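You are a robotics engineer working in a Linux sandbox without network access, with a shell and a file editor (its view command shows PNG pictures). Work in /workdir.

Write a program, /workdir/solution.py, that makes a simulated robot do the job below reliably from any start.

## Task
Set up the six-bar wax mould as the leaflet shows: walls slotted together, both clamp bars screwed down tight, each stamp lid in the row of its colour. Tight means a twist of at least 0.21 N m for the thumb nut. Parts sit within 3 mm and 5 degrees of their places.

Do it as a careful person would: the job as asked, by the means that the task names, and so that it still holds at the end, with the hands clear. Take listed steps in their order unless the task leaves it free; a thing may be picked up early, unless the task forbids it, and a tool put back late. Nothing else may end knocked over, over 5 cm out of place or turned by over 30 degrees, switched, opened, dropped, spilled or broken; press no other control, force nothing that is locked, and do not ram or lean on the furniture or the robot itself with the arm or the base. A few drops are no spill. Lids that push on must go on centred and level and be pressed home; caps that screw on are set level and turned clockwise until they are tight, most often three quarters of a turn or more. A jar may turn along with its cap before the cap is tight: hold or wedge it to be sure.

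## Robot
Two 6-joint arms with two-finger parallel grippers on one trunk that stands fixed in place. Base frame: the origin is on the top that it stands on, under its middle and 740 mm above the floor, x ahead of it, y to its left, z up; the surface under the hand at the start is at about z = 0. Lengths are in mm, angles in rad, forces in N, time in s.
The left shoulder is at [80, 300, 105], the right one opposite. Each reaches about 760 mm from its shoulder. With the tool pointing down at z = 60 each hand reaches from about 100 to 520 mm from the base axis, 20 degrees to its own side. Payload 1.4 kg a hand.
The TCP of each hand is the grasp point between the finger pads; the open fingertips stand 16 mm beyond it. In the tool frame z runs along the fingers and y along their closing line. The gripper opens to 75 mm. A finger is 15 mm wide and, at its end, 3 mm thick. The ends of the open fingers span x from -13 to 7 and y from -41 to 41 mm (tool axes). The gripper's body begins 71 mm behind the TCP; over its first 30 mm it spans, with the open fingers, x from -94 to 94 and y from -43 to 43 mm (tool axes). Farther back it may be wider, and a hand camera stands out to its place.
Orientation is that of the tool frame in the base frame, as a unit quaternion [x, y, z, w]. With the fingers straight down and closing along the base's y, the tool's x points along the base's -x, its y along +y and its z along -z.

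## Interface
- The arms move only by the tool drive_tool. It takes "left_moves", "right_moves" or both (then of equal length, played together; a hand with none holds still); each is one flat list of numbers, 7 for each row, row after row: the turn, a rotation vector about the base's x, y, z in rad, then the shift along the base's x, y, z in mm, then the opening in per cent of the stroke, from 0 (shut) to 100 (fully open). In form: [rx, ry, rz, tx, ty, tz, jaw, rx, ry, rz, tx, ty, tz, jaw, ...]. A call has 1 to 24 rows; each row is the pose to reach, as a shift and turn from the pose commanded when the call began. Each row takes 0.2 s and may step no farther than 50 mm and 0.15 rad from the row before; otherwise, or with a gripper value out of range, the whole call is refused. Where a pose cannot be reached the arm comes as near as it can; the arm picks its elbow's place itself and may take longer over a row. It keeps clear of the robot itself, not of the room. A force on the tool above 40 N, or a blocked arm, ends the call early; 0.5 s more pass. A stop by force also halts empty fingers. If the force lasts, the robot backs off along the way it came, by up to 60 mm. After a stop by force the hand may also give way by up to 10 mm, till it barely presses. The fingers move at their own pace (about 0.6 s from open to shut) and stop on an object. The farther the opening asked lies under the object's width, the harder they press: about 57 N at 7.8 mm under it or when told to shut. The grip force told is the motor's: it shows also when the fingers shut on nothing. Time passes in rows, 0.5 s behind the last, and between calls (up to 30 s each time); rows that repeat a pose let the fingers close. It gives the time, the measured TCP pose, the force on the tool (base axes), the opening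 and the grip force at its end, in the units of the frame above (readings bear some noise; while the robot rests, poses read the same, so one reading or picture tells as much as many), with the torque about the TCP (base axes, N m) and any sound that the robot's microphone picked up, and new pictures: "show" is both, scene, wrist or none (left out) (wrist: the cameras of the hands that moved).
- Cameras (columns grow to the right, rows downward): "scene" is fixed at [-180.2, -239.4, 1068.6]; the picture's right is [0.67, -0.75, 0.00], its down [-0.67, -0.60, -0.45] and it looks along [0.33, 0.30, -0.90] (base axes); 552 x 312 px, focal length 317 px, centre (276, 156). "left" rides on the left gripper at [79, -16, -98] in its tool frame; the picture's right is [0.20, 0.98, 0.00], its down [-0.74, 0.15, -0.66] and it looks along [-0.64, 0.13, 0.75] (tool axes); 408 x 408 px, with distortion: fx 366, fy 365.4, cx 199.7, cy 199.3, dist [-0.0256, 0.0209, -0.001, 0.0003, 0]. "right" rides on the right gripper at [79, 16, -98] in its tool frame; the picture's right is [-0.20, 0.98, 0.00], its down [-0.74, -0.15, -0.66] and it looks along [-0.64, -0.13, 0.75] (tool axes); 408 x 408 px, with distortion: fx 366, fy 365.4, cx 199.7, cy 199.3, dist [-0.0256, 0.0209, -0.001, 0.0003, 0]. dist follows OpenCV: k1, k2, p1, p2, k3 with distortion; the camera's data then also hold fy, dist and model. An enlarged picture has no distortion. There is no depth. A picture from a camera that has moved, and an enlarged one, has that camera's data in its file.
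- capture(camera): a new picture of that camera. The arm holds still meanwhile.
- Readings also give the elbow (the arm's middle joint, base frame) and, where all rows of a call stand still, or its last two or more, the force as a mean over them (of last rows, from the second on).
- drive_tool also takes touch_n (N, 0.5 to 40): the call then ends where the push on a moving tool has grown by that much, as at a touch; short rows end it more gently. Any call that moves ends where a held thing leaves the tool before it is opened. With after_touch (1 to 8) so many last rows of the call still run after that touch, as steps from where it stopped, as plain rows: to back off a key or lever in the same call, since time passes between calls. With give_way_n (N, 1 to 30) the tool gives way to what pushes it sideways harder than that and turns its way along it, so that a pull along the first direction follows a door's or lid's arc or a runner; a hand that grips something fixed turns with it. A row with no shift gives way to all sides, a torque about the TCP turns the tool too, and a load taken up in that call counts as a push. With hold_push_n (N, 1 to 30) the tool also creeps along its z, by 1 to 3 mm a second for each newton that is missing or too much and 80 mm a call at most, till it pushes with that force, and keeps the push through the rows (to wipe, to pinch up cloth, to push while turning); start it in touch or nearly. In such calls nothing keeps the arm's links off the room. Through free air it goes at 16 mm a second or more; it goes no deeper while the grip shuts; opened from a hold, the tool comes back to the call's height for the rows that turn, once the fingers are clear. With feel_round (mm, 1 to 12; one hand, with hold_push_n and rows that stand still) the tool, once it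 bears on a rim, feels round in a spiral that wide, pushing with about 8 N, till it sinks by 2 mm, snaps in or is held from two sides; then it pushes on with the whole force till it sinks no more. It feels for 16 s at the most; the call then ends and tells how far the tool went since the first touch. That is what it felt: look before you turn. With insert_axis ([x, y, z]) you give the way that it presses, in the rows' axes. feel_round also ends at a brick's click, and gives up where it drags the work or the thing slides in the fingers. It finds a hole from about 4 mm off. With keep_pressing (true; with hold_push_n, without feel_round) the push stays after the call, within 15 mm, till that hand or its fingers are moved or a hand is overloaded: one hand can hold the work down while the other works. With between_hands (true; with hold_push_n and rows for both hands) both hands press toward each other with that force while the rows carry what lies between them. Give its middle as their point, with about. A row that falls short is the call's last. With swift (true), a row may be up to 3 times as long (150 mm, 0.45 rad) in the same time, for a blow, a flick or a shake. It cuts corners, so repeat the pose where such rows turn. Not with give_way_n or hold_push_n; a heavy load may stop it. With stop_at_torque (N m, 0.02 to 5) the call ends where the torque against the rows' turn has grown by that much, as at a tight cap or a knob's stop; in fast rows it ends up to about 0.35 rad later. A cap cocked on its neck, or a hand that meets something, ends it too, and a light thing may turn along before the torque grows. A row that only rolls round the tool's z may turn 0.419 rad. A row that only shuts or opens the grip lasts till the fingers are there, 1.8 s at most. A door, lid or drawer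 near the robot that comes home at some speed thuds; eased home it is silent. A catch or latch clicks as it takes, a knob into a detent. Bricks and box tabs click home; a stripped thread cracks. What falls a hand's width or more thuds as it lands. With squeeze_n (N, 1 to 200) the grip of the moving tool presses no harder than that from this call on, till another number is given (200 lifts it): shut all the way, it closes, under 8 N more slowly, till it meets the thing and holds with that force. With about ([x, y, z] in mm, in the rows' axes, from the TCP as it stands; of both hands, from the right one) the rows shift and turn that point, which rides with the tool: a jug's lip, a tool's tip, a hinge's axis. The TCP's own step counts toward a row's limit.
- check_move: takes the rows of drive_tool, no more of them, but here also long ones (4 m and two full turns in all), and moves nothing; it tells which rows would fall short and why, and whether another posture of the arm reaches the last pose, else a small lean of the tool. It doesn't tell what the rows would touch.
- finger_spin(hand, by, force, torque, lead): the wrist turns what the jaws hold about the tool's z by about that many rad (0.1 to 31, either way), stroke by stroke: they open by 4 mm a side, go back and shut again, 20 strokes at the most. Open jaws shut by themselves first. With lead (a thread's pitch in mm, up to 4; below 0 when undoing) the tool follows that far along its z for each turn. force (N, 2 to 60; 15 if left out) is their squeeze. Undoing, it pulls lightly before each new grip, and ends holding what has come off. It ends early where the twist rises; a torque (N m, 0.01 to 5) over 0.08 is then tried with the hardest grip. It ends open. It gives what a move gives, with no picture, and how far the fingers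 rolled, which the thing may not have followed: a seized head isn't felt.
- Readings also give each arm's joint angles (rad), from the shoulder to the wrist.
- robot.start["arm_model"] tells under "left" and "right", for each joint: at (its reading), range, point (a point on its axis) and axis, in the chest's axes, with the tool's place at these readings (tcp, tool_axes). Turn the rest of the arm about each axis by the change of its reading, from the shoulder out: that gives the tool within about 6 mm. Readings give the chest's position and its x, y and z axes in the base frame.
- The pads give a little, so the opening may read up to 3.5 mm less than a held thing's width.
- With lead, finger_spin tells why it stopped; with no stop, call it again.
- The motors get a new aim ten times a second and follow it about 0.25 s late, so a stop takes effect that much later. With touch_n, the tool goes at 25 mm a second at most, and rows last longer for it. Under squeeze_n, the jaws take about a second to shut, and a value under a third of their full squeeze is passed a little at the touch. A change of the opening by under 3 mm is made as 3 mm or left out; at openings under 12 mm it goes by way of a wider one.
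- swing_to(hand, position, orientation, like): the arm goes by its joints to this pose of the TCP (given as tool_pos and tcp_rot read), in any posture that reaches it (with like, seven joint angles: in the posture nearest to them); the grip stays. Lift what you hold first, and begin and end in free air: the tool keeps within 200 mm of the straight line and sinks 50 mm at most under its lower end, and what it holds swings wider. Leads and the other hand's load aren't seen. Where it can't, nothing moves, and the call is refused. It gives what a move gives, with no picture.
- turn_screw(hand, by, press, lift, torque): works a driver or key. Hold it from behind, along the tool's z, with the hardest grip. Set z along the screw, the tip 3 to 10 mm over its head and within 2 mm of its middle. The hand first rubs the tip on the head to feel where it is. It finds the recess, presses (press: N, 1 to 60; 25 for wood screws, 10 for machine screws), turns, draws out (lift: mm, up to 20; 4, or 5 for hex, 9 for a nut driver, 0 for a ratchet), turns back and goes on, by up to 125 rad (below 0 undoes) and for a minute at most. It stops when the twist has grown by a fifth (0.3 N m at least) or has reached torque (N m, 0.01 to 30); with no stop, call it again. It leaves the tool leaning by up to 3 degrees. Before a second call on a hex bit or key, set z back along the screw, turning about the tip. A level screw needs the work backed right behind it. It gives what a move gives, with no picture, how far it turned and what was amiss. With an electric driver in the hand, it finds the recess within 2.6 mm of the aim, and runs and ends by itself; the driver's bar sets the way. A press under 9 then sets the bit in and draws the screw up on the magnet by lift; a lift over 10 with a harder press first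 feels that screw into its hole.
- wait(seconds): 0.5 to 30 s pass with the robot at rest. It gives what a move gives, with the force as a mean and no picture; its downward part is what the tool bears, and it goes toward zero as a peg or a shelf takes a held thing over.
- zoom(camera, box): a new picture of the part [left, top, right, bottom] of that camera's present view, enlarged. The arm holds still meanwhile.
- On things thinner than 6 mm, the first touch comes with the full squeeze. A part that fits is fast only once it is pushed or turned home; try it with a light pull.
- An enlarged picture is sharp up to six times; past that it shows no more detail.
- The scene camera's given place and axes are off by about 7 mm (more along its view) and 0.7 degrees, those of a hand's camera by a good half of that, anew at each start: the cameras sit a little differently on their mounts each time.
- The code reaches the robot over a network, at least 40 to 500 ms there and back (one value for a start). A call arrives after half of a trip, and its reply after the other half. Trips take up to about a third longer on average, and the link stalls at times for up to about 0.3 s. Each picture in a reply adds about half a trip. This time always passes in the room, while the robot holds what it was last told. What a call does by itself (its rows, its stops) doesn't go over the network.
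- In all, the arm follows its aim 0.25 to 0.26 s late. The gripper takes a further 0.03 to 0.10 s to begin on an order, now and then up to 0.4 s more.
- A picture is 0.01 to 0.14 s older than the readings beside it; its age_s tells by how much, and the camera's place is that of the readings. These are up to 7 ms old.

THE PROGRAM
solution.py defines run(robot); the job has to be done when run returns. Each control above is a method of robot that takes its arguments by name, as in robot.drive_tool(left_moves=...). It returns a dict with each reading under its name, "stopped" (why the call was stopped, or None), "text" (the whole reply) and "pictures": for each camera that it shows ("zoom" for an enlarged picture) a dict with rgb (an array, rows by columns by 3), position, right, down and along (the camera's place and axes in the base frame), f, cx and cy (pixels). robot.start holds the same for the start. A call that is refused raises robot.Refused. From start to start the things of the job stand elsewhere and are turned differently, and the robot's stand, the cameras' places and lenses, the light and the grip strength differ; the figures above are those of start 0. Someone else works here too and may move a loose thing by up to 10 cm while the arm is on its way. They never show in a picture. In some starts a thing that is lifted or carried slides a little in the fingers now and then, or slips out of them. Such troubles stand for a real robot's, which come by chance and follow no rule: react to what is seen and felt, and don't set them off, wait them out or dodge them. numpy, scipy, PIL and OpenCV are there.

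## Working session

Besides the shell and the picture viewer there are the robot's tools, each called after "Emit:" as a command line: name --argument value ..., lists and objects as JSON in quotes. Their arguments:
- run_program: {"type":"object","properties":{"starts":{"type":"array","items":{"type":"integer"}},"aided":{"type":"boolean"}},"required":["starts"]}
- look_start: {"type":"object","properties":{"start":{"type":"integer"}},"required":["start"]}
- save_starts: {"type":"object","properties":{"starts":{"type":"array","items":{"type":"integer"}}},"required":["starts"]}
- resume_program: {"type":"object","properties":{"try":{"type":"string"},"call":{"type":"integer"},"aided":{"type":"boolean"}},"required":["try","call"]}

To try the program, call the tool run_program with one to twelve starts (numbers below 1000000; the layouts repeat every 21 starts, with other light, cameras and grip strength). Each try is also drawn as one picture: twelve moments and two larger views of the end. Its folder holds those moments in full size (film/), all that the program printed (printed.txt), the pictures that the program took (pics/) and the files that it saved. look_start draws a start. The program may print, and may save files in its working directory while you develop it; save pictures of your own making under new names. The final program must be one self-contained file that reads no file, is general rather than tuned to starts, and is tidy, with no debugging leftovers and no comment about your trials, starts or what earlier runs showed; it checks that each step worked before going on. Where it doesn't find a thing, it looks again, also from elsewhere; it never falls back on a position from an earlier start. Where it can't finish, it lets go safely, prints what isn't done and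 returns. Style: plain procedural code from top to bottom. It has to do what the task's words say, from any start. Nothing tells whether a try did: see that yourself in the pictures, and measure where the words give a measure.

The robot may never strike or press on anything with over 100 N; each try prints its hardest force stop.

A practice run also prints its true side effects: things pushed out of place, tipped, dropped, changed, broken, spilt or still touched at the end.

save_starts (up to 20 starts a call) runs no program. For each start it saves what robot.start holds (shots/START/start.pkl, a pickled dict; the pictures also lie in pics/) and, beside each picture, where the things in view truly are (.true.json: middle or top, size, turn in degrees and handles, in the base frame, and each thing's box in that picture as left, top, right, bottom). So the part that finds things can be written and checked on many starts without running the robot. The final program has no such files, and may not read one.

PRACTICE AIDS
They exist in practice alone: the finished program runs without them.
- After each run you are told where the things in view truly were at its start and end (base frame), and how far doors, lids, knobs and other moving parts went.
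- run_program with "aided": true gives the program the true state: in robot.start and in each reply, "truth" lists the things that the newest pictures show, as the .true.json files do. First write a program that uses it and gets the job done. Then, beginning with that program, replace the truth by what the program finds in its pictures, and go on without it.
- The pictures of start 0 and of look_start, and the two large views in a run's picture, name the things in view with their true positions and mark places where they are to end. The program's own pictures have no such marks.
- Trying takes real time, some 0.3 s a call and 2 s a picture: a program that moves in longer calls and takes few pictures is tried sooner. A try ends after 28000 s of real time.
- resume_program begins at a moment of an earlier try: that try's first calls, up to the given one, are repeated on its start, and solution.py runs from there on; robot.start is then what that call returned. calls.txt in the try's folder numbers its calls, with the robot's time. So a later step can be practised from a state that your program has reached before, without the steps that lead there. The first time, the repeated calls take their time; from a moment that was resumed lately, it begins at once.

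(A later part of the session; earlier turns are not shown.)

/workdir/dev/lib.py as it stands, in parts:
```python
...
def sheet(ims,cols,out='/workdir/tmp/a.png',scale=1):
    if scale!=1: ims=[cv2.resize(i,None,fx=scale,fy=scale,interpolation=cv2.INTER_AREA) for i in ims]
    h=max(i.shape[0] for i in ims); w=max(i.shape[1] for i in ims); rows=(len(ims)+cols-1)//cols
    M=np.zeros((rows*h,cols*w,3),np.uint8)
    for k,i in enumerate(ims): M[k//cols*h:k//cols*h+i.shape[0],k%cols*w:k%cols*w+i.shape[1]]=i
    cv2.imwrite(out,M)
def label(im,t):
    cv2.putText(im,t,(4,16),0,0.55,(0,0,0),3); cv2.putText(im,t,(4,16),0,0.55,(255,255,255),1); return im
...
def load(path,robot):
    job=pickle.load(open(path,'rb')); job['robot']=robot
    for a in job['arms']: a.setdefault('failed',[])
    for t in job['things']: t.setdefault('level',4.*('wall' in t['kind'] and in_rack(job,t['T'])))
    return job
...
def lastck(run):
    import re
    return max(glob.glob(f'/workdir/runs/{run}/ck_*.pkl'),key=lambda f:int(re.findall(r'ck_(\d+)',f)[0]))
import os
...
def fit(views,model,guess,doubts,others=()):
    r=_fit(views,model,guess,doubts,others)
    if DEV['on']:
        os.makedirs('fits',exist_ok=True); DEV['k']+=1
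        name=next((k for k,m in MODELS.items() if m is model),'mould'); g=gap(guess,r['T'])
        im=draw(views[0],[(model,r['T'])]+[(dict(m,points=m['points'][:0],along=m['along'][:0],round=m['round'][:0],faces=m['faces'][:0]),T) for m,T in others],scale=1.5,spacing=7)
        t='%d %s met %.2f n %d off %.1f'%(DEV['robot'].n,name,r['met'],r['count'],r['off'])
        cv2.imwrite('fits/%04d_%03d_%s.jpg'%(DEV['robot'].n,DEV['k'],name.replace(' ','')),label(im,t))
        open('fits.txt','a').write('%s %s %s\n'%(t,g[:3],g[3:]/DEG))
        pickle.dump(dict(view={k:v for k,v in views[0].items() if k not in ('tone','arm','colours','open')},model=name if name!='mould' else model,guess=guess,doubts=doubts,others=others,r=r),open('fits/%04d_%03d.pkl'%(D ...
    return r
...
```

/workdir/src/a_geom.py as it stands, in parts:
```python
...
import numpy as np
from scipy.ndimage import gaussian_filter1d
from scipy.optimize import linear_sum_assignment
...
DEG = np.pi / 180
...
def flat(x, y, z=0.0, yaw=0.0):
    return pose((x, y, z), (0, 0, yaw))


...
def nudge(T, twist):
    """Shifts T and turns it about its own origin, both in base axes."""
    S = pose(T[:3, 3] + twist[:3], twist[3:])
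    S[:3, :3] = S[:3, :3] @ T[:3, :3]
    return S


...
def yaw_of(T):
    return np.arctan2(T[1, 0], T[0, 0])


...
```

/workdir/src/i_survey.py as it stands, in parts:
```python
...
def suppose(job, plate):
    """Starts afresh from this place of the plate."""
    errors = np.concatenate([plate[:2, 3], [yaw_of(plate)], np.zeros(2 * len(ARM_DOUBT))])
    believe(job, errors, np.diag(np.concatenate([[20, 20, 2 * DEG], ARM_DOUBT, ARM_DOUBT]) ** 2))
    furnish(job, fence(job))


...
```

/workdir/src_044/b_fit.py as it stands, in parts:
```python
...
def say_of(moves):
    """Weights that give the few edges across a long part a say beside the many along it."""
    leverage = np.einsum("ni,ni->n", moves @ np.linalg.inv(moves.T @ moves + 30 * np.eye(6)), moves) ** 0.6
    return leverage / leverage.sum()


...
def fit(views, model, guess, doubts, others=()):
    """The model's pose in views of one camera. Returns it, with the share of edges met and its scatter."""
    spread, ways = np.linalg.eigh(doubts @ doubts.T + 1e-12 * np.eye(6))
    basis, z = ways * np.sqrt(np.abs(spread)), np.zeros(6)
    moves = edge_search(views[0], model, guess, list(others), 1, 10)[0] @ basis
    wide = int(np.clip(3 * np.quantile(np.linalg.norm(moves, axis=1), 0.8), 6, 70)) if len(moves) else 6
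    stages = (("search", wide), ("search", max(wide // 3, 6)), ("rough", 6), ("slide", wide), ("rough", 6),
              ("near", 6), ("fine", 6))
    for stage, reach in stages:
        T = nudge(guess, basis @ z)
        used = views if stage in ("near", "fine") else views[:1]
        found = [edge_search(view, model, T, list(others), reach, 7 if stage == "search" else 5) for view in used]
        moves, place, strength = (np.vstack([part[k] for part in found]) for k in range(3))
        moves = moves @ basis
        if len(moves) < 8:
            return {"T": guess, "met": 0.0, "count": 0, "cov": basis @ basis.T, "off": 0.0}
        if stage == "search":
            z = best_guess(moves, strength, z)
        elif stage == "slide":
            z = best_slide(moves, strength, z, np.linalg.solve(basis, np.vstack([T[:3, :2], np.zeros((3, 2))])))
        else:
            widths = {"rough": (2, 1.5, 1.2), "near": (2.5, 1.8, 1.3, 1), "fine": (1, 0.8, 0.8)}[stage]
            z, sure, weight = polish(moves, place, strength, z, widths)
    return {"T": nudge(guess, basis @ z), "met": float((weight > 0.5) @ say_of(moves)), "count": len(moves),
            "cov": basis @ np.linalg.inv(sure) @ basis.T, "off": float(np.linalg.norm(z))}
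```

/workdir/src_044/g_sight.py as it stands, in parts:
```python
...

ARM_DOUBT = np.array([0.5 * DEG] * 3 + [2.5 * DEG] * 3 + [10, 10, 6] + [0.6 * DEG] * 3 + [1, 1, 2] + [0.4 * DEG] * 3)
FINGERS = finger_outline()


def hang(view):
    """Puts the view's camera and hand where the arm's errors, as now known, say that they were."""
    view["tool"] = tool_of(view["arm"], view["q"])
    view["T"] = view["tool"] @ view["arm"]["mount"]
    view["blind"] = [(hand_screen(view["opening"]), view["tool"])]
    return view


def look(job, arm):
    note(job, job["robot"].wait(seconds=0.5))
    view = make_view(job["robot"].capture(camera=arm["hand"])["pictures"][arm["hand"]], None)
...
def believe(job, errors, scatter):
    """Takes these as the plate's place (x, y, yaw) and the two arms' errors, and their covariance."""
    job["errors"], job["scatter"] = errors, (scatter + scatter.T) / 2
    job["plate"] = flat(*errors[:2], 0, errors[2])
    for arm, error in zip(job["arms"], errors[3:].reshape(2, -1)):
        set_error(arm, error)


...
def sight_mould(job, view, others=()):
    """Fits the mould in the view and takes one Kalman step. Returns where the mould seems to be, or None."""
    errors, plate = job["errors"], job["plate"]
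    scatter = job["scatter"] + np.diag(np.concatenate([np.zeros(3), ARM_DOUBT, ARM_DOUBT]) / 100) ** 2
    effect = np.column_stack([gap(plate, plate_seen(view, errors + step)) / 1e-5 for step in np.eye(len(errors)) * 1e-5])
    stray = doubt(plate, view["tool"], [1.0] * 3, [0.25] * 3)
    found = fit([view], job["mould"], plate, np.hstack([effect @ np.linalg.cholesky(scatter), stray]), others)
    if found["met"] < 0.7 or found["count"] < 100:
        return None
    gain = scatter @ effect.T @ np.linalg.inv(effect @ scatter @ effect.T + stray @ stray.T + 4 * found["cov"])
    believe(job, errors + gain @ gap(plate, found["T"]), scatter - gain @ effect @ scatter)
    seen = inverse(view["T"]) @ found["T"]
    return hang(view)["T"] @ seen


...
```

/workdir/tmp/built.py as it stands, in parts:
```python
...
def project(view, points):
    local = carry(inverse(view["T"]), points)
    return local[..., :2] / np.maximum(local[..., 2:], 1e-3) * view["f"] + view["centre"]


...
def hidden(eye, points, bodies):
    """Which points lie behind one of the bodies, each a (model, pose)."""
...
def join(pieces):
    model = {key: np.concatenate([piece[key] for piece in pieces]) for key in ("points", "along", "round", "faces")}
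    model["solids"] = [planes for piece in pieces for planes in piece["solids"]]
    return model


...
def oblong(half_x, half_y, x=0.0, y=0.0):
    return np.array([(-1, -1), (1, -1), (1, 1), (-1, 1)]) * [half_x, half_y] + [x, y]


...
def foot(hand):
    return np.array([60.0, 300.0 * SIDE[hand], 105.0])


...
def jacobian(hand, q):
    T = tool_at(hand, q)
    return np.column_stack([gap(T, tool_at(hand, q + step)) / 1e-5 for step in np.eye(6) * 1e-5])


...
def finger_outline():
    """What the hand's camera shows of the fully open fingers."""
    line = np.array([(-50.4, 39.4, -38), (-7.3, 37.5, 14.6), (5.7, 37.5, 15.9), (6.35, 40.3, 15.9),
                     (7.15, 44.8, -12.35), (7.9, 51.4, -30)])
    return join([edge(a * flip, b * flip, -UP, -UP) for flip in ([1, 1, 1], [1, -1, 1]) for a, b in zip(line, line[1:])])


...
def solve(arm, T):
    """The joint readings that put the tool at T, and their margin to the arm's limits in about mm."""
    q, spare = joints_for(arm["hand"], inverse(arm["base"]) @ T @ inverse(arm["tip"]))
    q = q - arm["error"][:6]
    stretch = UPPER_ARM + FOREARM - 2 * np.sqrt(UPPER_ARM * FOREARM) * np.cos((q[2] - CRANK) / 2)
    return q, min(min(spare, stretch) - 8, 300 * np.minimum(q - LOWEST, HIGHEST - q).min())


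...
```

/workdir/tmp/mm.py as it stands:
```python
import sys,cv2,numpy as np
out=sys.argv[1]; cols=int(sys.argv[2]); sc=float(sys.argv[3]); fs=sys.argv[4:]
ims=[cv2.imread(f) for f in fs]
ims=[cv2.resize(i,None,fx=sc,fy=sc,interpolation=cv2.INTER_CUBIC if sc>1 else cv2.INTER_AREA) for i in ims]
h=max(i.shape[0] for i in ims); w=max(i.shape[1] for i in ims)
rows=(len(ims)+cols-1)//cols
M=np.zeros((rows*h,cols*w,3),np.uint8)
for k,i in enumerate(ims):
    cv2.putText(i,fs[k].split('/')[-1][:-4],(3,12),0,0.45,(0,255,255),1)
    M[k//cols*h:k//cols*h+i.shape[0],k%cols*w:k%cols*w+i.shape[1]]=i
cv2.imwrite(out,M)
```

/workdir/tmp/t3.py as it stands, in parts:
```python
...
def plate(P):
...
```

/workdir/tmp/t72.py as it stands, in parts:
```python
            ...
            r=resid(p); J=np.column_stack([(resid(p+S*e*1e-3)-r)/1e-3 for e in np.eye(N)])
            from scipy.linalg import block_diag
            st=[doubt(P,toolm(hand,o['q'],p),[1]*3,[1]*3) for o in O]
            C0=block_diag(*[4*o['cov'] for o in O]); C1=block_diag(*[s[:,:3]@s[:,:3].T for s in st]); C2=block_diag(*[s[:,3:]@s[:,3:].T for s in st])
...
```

```bash
cd /workdir; cat > tmp/t73.py <<'E'
import sys; sys.path.insert(0,'/workdir/dev')
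import lib; from lib import *
from scipy.optimize import minimize
D0=pickle.load(open('tmp/D.pkl','rb')); N=21
names='q0 q1 q2 q3 q4 q5 bx by bz brx bry brz tx ty tz trx try trz fx fy fz'.split()
qr=np.array([0,.44,1.35,1.365,0,0]); A=np.eye(N); A[6:9,:6]=-jacobian('left',qr)[:3]*DEG; print(A[6:9,:6])
D=[(a,b,J@A,y,c,d,e) for a,b,J,y,c,d,e in D0]
def nll(sig,mean,s1,s2):
    t=0
    for _,_,J,y,C0,C1,C2 in D:
        C=(J*sig**2)@J.T+C0+s1**2*C1+s2**2*C2; L=np.linalg.cholesky(C); z=np.linalg.solve(L,y-J@mean); t+=.5*z@z+np.log(np.diag(L)).sum()
    return t
cur=np.array([.5,.5,.5,2.5,2.5,2.5,3,3,3,.6,.6,.6,1,1,2,.4,.4,.4,0,0,0]); print('tied',nll(cur,np.zeros(N),1,.25))
r=minimize(lambda x:nll(x[:N],x[N:2*N],x[-2],x[-1])+.5*(x[N:2*N]**2/np.array([1]*6+[25]*3+[1]*3+[9]*3+[1]*6)).sum(),np.r_[cur+.3,np.zeros(N),1,.25],method='L-BFGS-B',options=dict(maxiter=150))
print(r.fun,r.x[-2:]); print(' '.join('%s %.2f(%.2f)'%(n,b,abs(a)) for n,a,b in zip(names,r.x[:N],r.x[N:])))
sig,mean=r.x[:N],r.x[N:2*N]
for run,hand,J,y,C0,C1,C2 in D[::3]:
    C=(J*sig**2)@J.T+C0+r.x[-2]**2*C1+r.x[-1]**2*C2; print(run[5:],hand,(mean+sig**2*(J.T@np.linalg.solve(C,y-J@mean)))[:9].round(1))
E
OMP_NUM_THREADS=1 python3 tmp/t73.py; cat tmp/t50.py
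```

```text
[[ 0.   -0.08  4.09  4.18 -0.   -0.  ]
 [-5.89 -0.   -0.   -0.   -2.9   0.77]
 [-0.    5.54  3.58 -0.82 -0.    0.  ]]
tied -1963.87394931913
-2332.653726964173 [-0.68  0.14]
q0 -0.04(0.26) q1 0.51(0.05) q2 -0.05(0.00) q3 1.44(1.91) q4 0.22(1.04) q5 -0.11(1.36) bx -0.05(0.27) by 0.04(0.01) bz -5.12(0.01) brx -0.07(0.13) bry -0.43(0.00) brz 0.05(0.00) tx 0.13(0.00) ty 0.35(1.32) tz -2.66(0.00) trx 0.20(0.00) try -0.20(0.00) trz 0.03(0.67) fx -0.13(0.00) fy 0.01(0.16) fz 0.09(0.41)
040_start42 left [-0.2  0.5 -0.   3.8 -0.2 -0.5 -0.   0.  -5.1]
040_start48 left [ 0.3  0.5 -0.  -0.3 -0.9  1.6 -0.   0.  -5.1]
040_start49 right [-0.1  0.5 -0.   2.5  1.  -1.6 -0.1  0.  -5.1]
040_start51 left [-0.1  0.5 -0.   2.2  0.5 -0.3 -0.1  0.  -5.1]
040_start54 right [-0.3  0.5 -0.   4.1  0.9 -1.4 -0.   0.  -5.1]
040_start56 left [ 0.1  0.5 -0.   0.4  0.2 -0.7 -0.   0.  -5.1]
040_start59 right [ 0.1  0.5 -0.   0.5 -1.2 -0.1 -0.1  0.  -5.1]
044_start63 left [-0.   0.5 -0.   4.  -0.  -0.8  0.   0.  -5.1]
044_start67 right [-0.   0.5 -0.   0.5  0.9 -0.9 -0.   0.  -5.1]
044_start76 left [ 0.1  0.5 -0.  -1.5  0.5 -0.7 -0.1  0.  -5.1]
044_start78 right [-0.5  0.5 -0.   0.2  2.8 -1.2 -0.   0.  -5.1]
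044_start80 left [-0.1  0.5 -0.   1.3  1.3 -0.2 -0.1  0.  -5.1]
044_start81 right [-0.2  0.5 -0.   0.4  1.4 -1.5 -0.   0.  -5.1]
044_start83 right [-0.1  0.5 -0.  -4.9 -0.2  1.3 -0.   0.  -5.1]
046_start101 left [-0.3  0.5 -0.   1.5  1.3  0.2 -0.   0.  -5.1]
046_start102 right [-0.1  0.5 -0.   0.5  1.3 -1.7 -0.   0.  -5.1]
046_start93 right [-0.4  0.5 -0.   0.6  1.6  0.6 -0.   0.  -5.1]
046_start97 left [-0.1  0.5 -0.  -1.5  0.5  0.1 -0.1  0.  -5.1]
import sys; sys.path.insert(0,'/workdir/dev')
from lib import *
run=sys.argv[1]; P=np.array(eval(sys.argv[2]),float)
V=pickle.load(open(f'/workdir/runs/{run}/views.pkl','rb')); ims=[]
for i,v in enumerate(V):
    u=project(v,P); ok=((u>-10)&(u<418)).all(1)
    if ok.any():
        im=np.ascontiguousarray(v['rgb'][:,:,::-1])
        for x in u[ok]: cv2.circle(im,tuple(int(c) for c in x),22,(0,0,255),1)
        ims.append(label(im,'%d %s'%(i,v['arm']['hand'])))
print(len(V),len(ims)); sheet(ims[:12],4)
```

```bash
cd /workdir; cat > tmp/t74.py <<'E'
import sys; sys.path.insert(0,'/workdir/dev')
from lib import *
ims=[]
for run,hand in (('044_start83','right'),('046_start102','left')):
    V=pickle.load(open(f'/workdir/runs/{run}/views.pkl','rb')); n=0
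    for i,v in enumerate(V):
        P=foot(hand)*[1,1,0]+np.c_[oblong(36,100),np.full(4,10)]
        u=project(v,P); ok=((u>10)&(u<398)).all(1)&~hidden(v['T'][:3,3],P,v['blind'])
        if ok.sum()>=2 and n<4:
            n+=1; im=cv2.resize(np.ascontiguousarray(v['rgb'][:,:,::-1]),None,fx=1.1,fy=1.1)
            for sh,c in ((0,(0,0,255)),(v['arm']['error'][6],(0,255,255))):
                cv2.polylines(im,[(project(v,P+[sh,0,0])*1.1).astype(np.int32)],True,c,1)
            ims.append(label(im,'%s %d %s bx %.0f'%(run[-3:],i,v['arm']['hand'],V[-1]['arm']['error'][6])))
sheet(ims,4)
E
python3 tmp/t74.py
```

```text
(no output)
```

View /workdir/tmp/a.png

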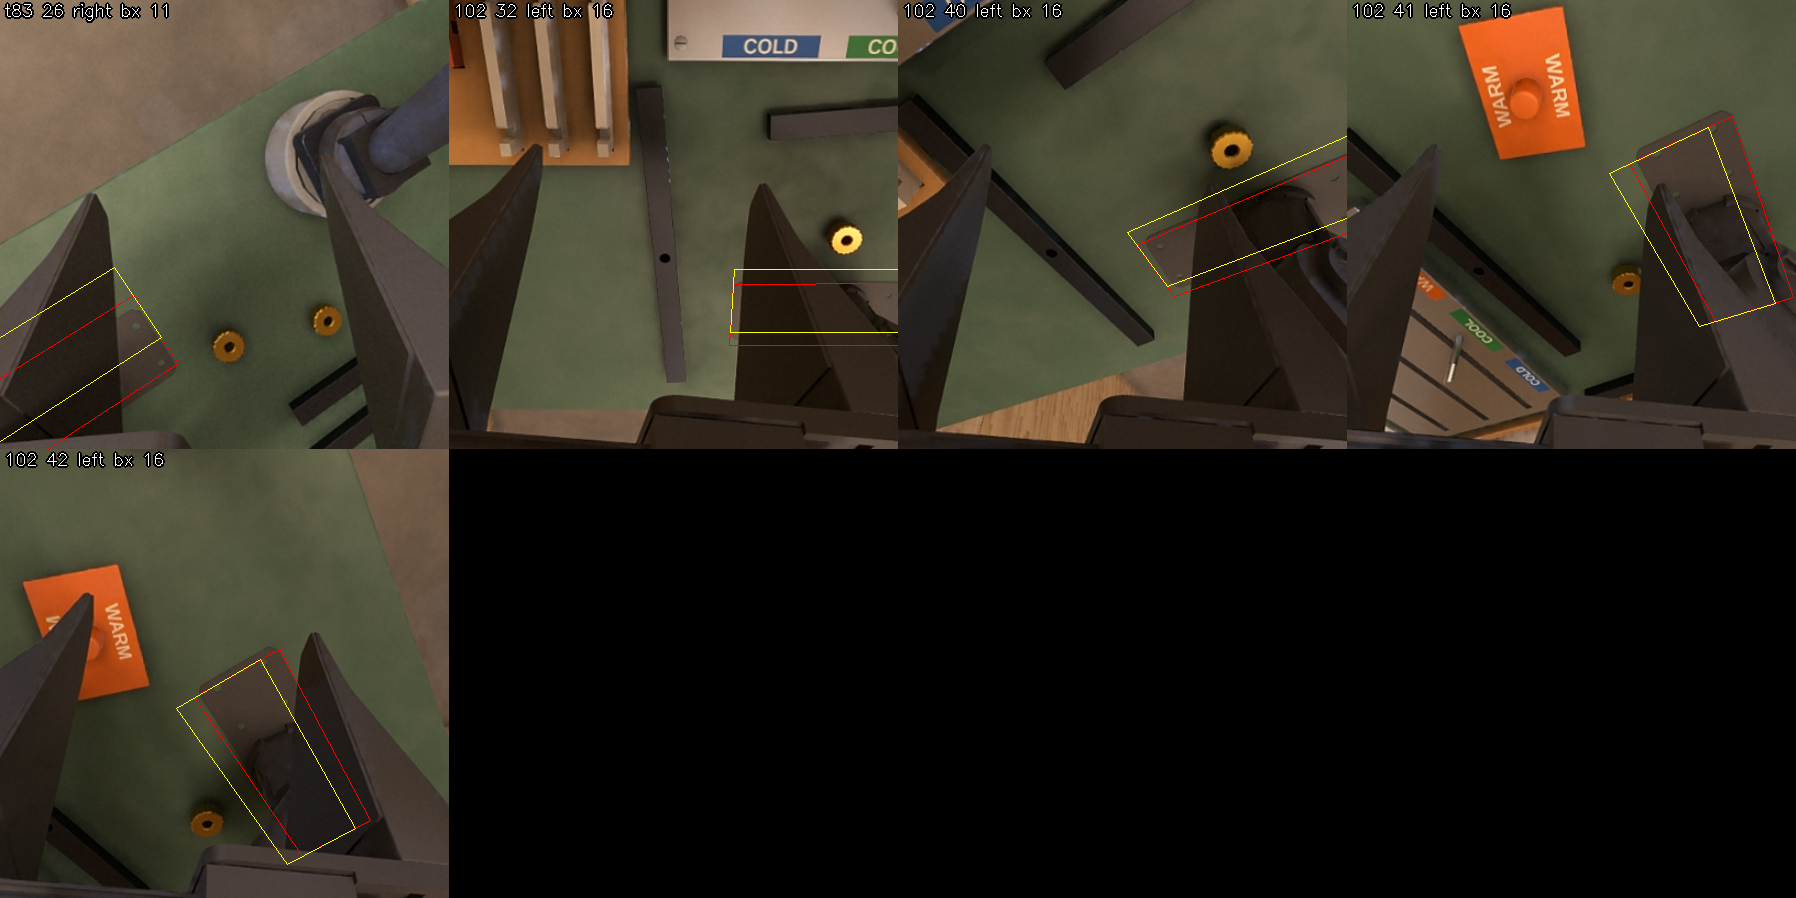

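```bash
cd /workdir; for r in runs/04[046]_*; do echo -n "${r#runs/} "; awk '$2=="plate" && $1<=32 {printf "%s:%s/%s ", $1,$4,$8}' $r/fits.txt; echo; done | cut -c1-190; python3 tmp/mm.py tmp/a.png 3 0.8 $(ls runs/046_start88/fits/00{10,19,23,26,29,33}_*)
```

```text
040_start42 6:0.80/2.8 9:0.95/2.6 12:0.92/1.1 15:0.94/1.8 20:0.87/1.8 23:0.88/1.3 26:0.85/2.0 29:0.88/0.8 32:0.00/0.0 
040_start44 6:0.83/1.6 9:0.96/3.3 12:0.96/1.9 15:0.96/2.5 20:0.87/1.1 23:0.78/1.4 26:0.81/5.0 29:0.80/1.4 32:0.00/0.0 
040_start46 6:0.52/4.0 6:0.43/4.9 10:0.83/1.1 13:0.94/1.8 16:0.91/0.9 19:0.94/1.3 23:0.95/2.0 26:0.89/2.5 29:0.90/1.5 
040_start48 6:0.52/0.9 10:0.85/2.8 13:0.93/1.9 16:0.91/1.8 19:0.96/1.2 23:0.92/0.4 26:0.91/1.0 29:0.85/4.4 
040_start49 6:0.54/1.7 6:0.53/2.8 10:0.81/2.5 13:0.94/2.1 16:0.98/2.0 19:0.96/1.1 23:0.97/0.7 26:0.97/2.2 29:0.96/1.4 
040_start50 6:0.86/3.5 9:0.96/2.5 12:0.97/1.8 15:0.93/2.5 20:0.92/1.6 23:0.89/2.0 26:0.94/2.1 29:0.88/1.2 32:0.00/0.0 
040_start51 6:0.48/2.3 6:0.50/1.9 10:0.90/0.9 13:0.94/1.5 16:0.92/2.9 19:0.97/1.1 23:0.92/1.1 26:0.95/1.4 29:0.94/0.8 
040_start54 6:0.49/1.3 10:0.79/3.3 13:0.94/2.2 16:0.93/0.8 19:0.95/1.4 23:0.93/0.7 26:0.94/0.8 29:0.83/4.6 
040_start55 6:0.83/1.4 9:0.93/1.9 12:0.95/1.9 15:0.94/2.4 20:0.97/1.0 23:0.94/1.1 26:0.95/2.1 29:0.79/1.4 32:0.00/0.0 
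040_start56 6:0.55/1.5 10:0.86/2.6 13:0.93/1.9 16:0.98/2.9 19:0.96/1.8 23:0.93/0.7 26:0.99/1.3 29:0.89/1.4 
040_start59 6:0.86/2.5 9:0.91/3.7 12:0.95/2.6 15:0.94/1.5 20:0.98/0.9 23:0.97/1.9 26:0.98/1.4 29:0.96/2.8 32:0.97/1.7 
040_start60 6:0.84/3.2 9:0.95/3.0 12:0.97/2.1 15:0.97/2.6 20:0.83/1.4 23:0.87/2.8 26:0.85/2.5 29:0.00/0.0 32:0.00/0.0 
044_start63 6:0.82/2.7 9:0.95/2.7 12:0.93/0.8 15:0.94/2.3 20:0.89/1.7 23:0.92/1.2 26:0.94/1.0 29:0.88/1.5 32:0.00/0.0 
044_start67 6:0.57/4.0 6:0.44/4.7 10:0.87/1.2 13:0.92/2.1 16:0.93/1.6 19:0.96/1.2 23:0.93/2.0 26:0.92/0.7 29:0.91/0.9 
044_start72 6:0.53/1.9 6:0.53/2.2 10:0.85/0.8 13:0.95/1.5 16:0.92/2.6 19:0.96/1.7 23:0.92/1.2 26:0.97/1.0 29:0.90/4.4 
044_start76 6:0.84/1.3 9:0.93/1.9 12:0.96/1.6 15:0.94/1.9 20:0.97/0.9 23:0.95/0.7 26:0.96/1.3 29:0.78/1.9 32:0.00/0.0 
044_start78 6:0.83/2.3 9:0.95/3.0 12:0.94/2.0 15:0.93/2.5 20:0.91/1.3 23:0.85/2.0 26:0.84/3.7 29:0.70/1.2 32:0.00/0.0 
044_start79 6:0.56/1.4 10:0.92/3.0 13:0.98/2.2 16:0.91/1.6 19:0.98/2.2 23:0.97/0.9 26:0.96/1.9 29:0.92/1.0 
044_start80 6:0.61/1.3 6:0.54/3.8 10:0.46/3.7 10:0.85/1.6 13:0.92/3.7 16:0.91/1.5 19:0.96/2.3 23:0.96/0.8 26:0.96/1.0 29:0.97/1.0 
044_start81 6:0.81/2.2 9:0.94/2.5 12:0.97/1.7 15:0.96/2.5 20:0.86/1.3 23:0.92/2.4 26:0.91/3.2 29:0.00/0.0 32:0.00/0.0 
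044_start82 6:0.86/2.1 9:0.96/2.1 12:0.97/1.5 15:0.96/2.2 20:0.81/1.8 23:0.78/3.6 26:0.82/3.2 29:0.58/2.6 32:0.00/0.0 
044_start83 6:0.53/2.9 6:0.51/2.0 10:0.88/4.5 13:0.95/5.7 16:0.92/1.9 19:0.94/2.3 23:0.92/2.3 26:0.95/1.9 29:0.96/1.3 
046_start100 6:0.53/1.7 10:0.86/2.9 13:0.94/2.0 16:0.93/1.0 19:0.95/1.1 23:0.94/0.9 26:0.91/1.2 29:0.92/1.3 
046_start101 6:0.56/1.6 6:0.51/4.4 10:0.87/1.6 13:0.93/3.9 16:0.93/1.9 19:0.97/2.5 23:0.94/1.0 26:0.95/0.7 29:0.96/1.0 
046_start102 6:0.87/3.7 9:0.96/3.1 12:0.98/1.7 15:0.98/2.2 20:0.89/1.5 23:0.87/2.5 26:0.89/2.2 29:0.00/0.0 32:0.00/0.0 
046_start103 6:0.83/2.0 9:0.96/1.9 12:0.97/0.7 15:0.94/1.7 20:0.83/1.2 23:0.76/2.3 26:0.80/3.8 29:0.69/2.2 32:0.00/0.0 
046_start88 6:0.56/3.5 6:0.37/3.9 10:0.79/1.1 13:0.91/1.8 16:0.90/1.2 19:0.91/1.1 23:0.72/3.7 26:0.72/2.8 29:0.74/1.3 
046_start93 6:0.50/1.7 6:0.50/1.8 10:0.92/1.3 13:1.00/2.6 16:0.91/1.2 19:0.95/1.7 23:0.92/0.8 26:0.95/1.4 29:0.85/4.4 
046_start95 6:0.54/1.4 10:0.85/2.8 13:0.93/2.0 16:0.92/2.3 19:0.94/1.1 23:0.92/1.1 26:0.95/1.3 29:0.88/1.4 
046_start97 6:0.87/1.4 9:0.93/2.0 12:0.96/1.9 15:0.93/1.9 20:0.98/1.0 23:0.94/0.7 26:0.96/2.2 29:0.82/1.8 32:0.00/0.0 
```

View /workdir/tmp/a.png

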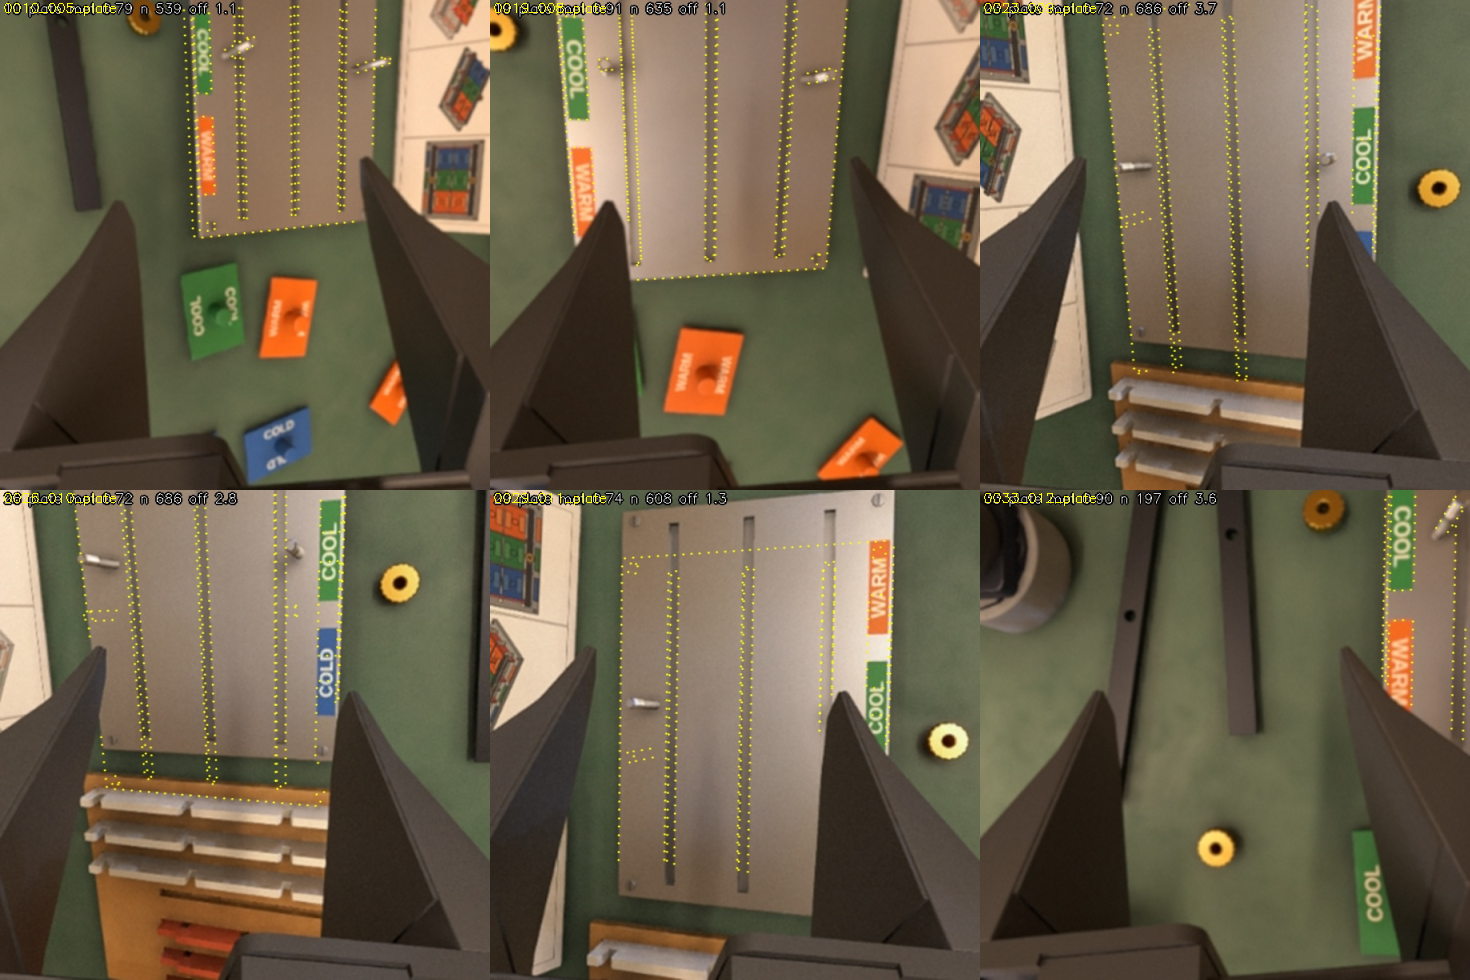

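```bash
cd /workdir; python3 - <<'E'
def sub(f,a,b):
    s=open('src/'+f).read(); assert s.count(a)==1,(f,a,s.count(a)); open('src/'+f,'w').write(s.replace(a,b))
sub('b_fit.py','''        moves = moves @ basis
        if len(moves) < 8:
            return {"T": guess, "met": 0.0, "count": 0, "cov": basis @ basis.T, "off": 0.0}
''','''        slides, moves = (moves[:, :3] @ T[:3, :2]) ** 2, moves @ basis
        if len(moves) < 8:
            return {"T": guess, "met": 0.0, "across": 0.0, "count": 0, "cov": basis @ basis.T, "off": 0.0}
''')
sub('b_fit.py','''    return {"T": nudge(guess, basis @ z), "met": float((weight > 0.5) @ say_of(moves)), "count": len(moves),
            "cov": basis @ np.linalg.inv(sure) @ basis.T, "off": float(np.linalg.norm(z))}
''','''    met = weight > 0.5
    return {"T": nudge(guess, basis @ z), "met": met @ say_of(moves), "across": (met @ slides / slides.sum(0)).min(),
            "count": len(moves), "cov": basis @ np.linalg.inv(sure) @ basis.T, "off": float(np.linalg.norm(z))}
''')
sub('b_fit.py','''Returns it, with the share of edges met and its scatter."""''','''Returns it with its scatter, and the share of edges that it meets:
    of all, and of those that lie across its x or y."""''')
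sub('g_sight.py','''ARM_DOUBT = np.array([0.5 * DEG] * 3 + [2.5 * DEG] * 3 + [10, 10, 6] + [0.6 * DEG] * 3 + [1, 1, 2] + [0.4 * DEG] * 3)
FINGERS = finger_outline()

''','''FINGERS = finger_outline()


def arm_scatter():
    """The covariance of an arm's errors. The readings put the fingertips right where the hand is straight ahead."""
    sigmas = np.diag([0.4 * DEG] * 3 + [2.4 * DEG] * 3 + [1.5, 1.5, 4] + [0.4 * DEG] * 3 + [1, 1.5, 2.5] + [0.6 * DEG] * 3)
    sigmas[6:9, 3:6] = -jacobian("left", np.array([0, 0.44, 1.35, 1.35, 0, 0]))[:3, 3:] @ sigmas[3:6, 3:6]
    return sigmas @ sigmas.T


ERROR_SCATTER = block_diag(np.diag([20, 20, 2 * DEG]) ** 2, arm_scatter(), arm_scatter())

''')
sub('g_sight.py','''    scatter = job["scatter"] + np.diag(np.concatenate([np.zeros(3), ARM_DOUBT, ARM_DOUBT]) / 100) ** 2
''','''    scatter = job["scatter"] + ERROR_SCATTER / 100 ** 2
''')
sub('i_survey.py','''    errors = np.concatenate([plate[:2, 3], [yaw_of(plate)], np.zeros(2 * len(ARM_DOUBT))])
    believe(job, errors, np.diag(np.concatenate([[20, 20, 2 * DEG], ARM_DOUBT, ARM_DOUBT]) ** 2))
''','''    believe(job, np.pad([*plate[:2, 3], yaw_of(plate)], (0, len(ERROR_SCATTER) - 3)), ERROR_SCATTER)
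''')
sub('a_geom.py','from scipy.ndimage','from scipy.linalg import block_diag\nfrom scipy.ndimage')
E
sed -i "s/t='%d %s met %.2f n %d off %.1f'%(DEV\['robot'\].n,name,r\['met'\],r\['count'\],r\['off'\])/t='%d %s met %.2f n %d off %.1f x %.2f'%(DEV['robot'].n,name,r['met'],r['count'],r['off'],r['across'])/" dev/lib.py
cat > tmp/t75.py <<'E'
import sys; sys.path.insert(0,'/workdir/dev')
import lib; from lib import *
import glob,re
from multiprocessing import Pool
def one(run):
    f=min(glob.glob(run+'/ck_*.pkl'),key=lambda f:int(re.findall(r'ck_(\d+)',f)[0]))
    job=load(f,None); V=pickle.load(open(run+'/views.pkl','rb')); out=[]
    P=job['plate']; tr=np.array([round(P[0,3]/50)*50+.8,round(P[1,3]/50)*50]); job['mould']=MODELS['plate']
    suppose(job,flat(*(tr+[8,-10])))
    F=[]; f0=lib._fit
    def spy(*a,**k):
        r=f0(*a,**k); F.append(r); return r
    lib._fit=spy
    for v in V:
        v['arm']=job['arms'][HANDS.index(v['arm']['hand'])]; sight_mould(job,hang(v))
    lib._fit=f0
    print(run[5:],(job['plate'][:2,3]-tr).round(1),'%.1f'%(yaw_of(job['plate'])/DEG),' '.join('%.0f/%.0f'%(100*r['met'],100*r['across']) for r in F if r['count']>=100)[:150],flush=True)
    job.pop('robot'); pickle.dump(job,open('tmp/cal_%s.pkl'%run[5:],'wb'))
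runs=[r for r in sorted(glob.glob('runs/04[046]_*')) if glob.glob(r+'/ck_*')]
with Pool(2) as p: p.map(one,runs)
E
time OMP_NUM_THREADS=1 python3 tmp/t75.py
```

```text
040_start50 [0.  1.8] -0.3 96/95 97/97 94/94 91/83 89/89 94/96 87/84 97/96 94/89 96/94 69/69 100/100 96/95 95/93 100/100 87/83
040_start42 [-0.5  0. ] 0.1 95/94 93/93 94/94 87/85 89/86 87/83 98/96 89/80 89/89 76/66 94/93 78/75 99/98 88/65 92/90
040_start51 [-0.1 -2.2] 0.1 94/94 92/93 96/95 91/93 94/92 94/93 89/90 99/97 96/95 93/92 85/66 84/72 87/69 98/98 95/96 88/84
040_start44 [-1.1 -0. ] 0.0 96/94 96/93 95/95 87/87 77/74 81/70 80/76 71/65 89/82 71/64 88/87 80/76 99/96 94/92 88/84
040_start54 [ 0.2 -2.2] -0.1 93/94 93/93 96/96 93/93 94/93 83/73 91/92 99/99 95/89 95/94 88/84 81/79 80/57 100/100
040_start48 [-0.7 -0.1] -0.0 93/92 91/92 95/96 93/92 91/91 86/85 94/85 99/99 99/99 99/98 85/82 91/89 92/89 98/98 87/78 86/85
040_start55 [ 1.7 -0.6] -0.1 93/90 95/94 94/94 97/97 94/94 96/96 79/75 100/99 95/91 100/100 78/69 99/99 91/87 88/88
040_start49 [-0.1  0.6] 0.1 94/94 98/97 96/97 96/94 97/97 96/96 91/89 100/100 99/98 99/99 96/94 95/94 91/89 96/95 90/90
040_start56 [ 1.2 -0.7] 0.1 93/93 98/93 96/97 93/94 99/97 88/84 91/92 98/95 99/99 99/99 88/86 76/62 97/95 97/96 92/91
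044_start67 [ 0.6 -2.6] -0.2 93/93 93/94 94/92 92/92 92/92 91/89 91/91 88/85 98/97 92/88
040_start59 [ 0.5 -0.6] -0.2 91/91 94/93 95/95 98/98 97/94 98/96 98/98 100/100 94/92 98/97 90/86 91/86 93/89
044_start72 [-0.5 -3. ] 0.2 94/95 92/93 96/95 91/92 97/97 90/85 91/88 100/100 99/97 76/68 91/91 83/63 78/56 96/95 97/96 89/86 100/100
040_start60 [ 1.6 -0.7] -0.2 95/95 96/96 97/97 85/85 86/83 86/86 75/58 96/91 97/96 97/97 71/56
044_start76 [0.9 0. ] -0.0 93/94 96/95 94/94 97/97 96/96 97/96 77/75 97/95 99/99 89/87 84/61 99/98 82/77 91/88 92/89
044_start63 [0.1 0.5] 0.0 95/94 92/86 95/95 90/86 91/89 94/95 96/93 100/99 93/81 81/77 89/85 91/81 94/92 99/97 93/91 99/99 81/78
044_start78 [-0.1 -2.7] 0.0 95/94 95/94 93/94 89/90 84/83 83/81 73/63 88/74 87/78 88/83 82/80 83/79
044_start79 [ 0.1 -2. ] -0.1 100/97 92/93 97/96 97/96 95/94 92/88 95/94 86/65 83/66 88/86 84/82 89/85 94/91 85/70 97/90
044_start83 [ 0.3 -0.7] -0.2 95/94 92/92 94/95 91/92 95/94 96/97 84/85 83/71 72/65 89/86
044_start80 [ 0.1 -2. ] -0.2 92/92 92/92 97/96 96/96 96/96 98/98 94/76 97/95 88/88 98/97 90/85 82/75 85/74 93/90 93/92
046_start100 [-0.4  0.4] 0.1 94/95 93/94 96/96 93/94 91/91 92/90 93/91 99/92 99/99 95/94 89/86 95/94 90/86 83/81
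044_start81 [ 1.2 -0.5] -0.1 94/94 96/95 97/97 87/82 93/92 91/91 90/86 93/92 89/87 96/94 83/79
046_start101 [-0.3 -0.3] 0.1 91/91 92/93 96/94 94/92 94/94 97/97 98/92 100/100 88/73 88/82 77/75 90/86 92/90 77/59 95/94 91/90 89/88
044_start82 [ 1.5 -2. ] 0.1 95/95 97/96 96/96 80/63 78/75 81/66 58/56 95/95 81/61 95/93 88/85 78/75 98/94
046_start102 [ 1.1 -0.5] -0.1 95/96 98/97 98/97 88/81 88/87 90/90 95/91 90/73 98/97 86/81 97/97
046_start103 [ 0.5 -0.5] -0.1 96/95 98/97 94/94 83/79 76/73 80/71 68/64 85/82 79/61 89/87 94/94 97/94 99/99 92/90 95/94
046_start97 [ 2.6 -0.9] -0.3 94/95 97/96 93/94 97/97 94/92 96/97 81/78 89/85 97/91 87/82 95/94 96/95 98/92
046_start88 [ 1.2 -1.6] -0.2 91/91 90/89 92/91 91/91 91/91 95/94 90/75 96/91 78/74 96/95 86/82 91/85 87/86 65/57 96/85
046_start93 [ 0.3 -1.9] 0.2 99/97 93/93 95/95 93/93 95/93 85/81 93/91 89/77 91/87 98/97 96/95 89/83 97/95 93/91 97/98 97/96 81/78
046_start95 [-0.3  0.1] -0.3 93/94 92/93 94/92 93/94 96/95 87/81 92/90 97/93 99/99 98/97 93/92 92/91 83/61 76/60 90/85 95/79
real	0m40.948s
user	1m9.523s
sys	0m1.239s
```

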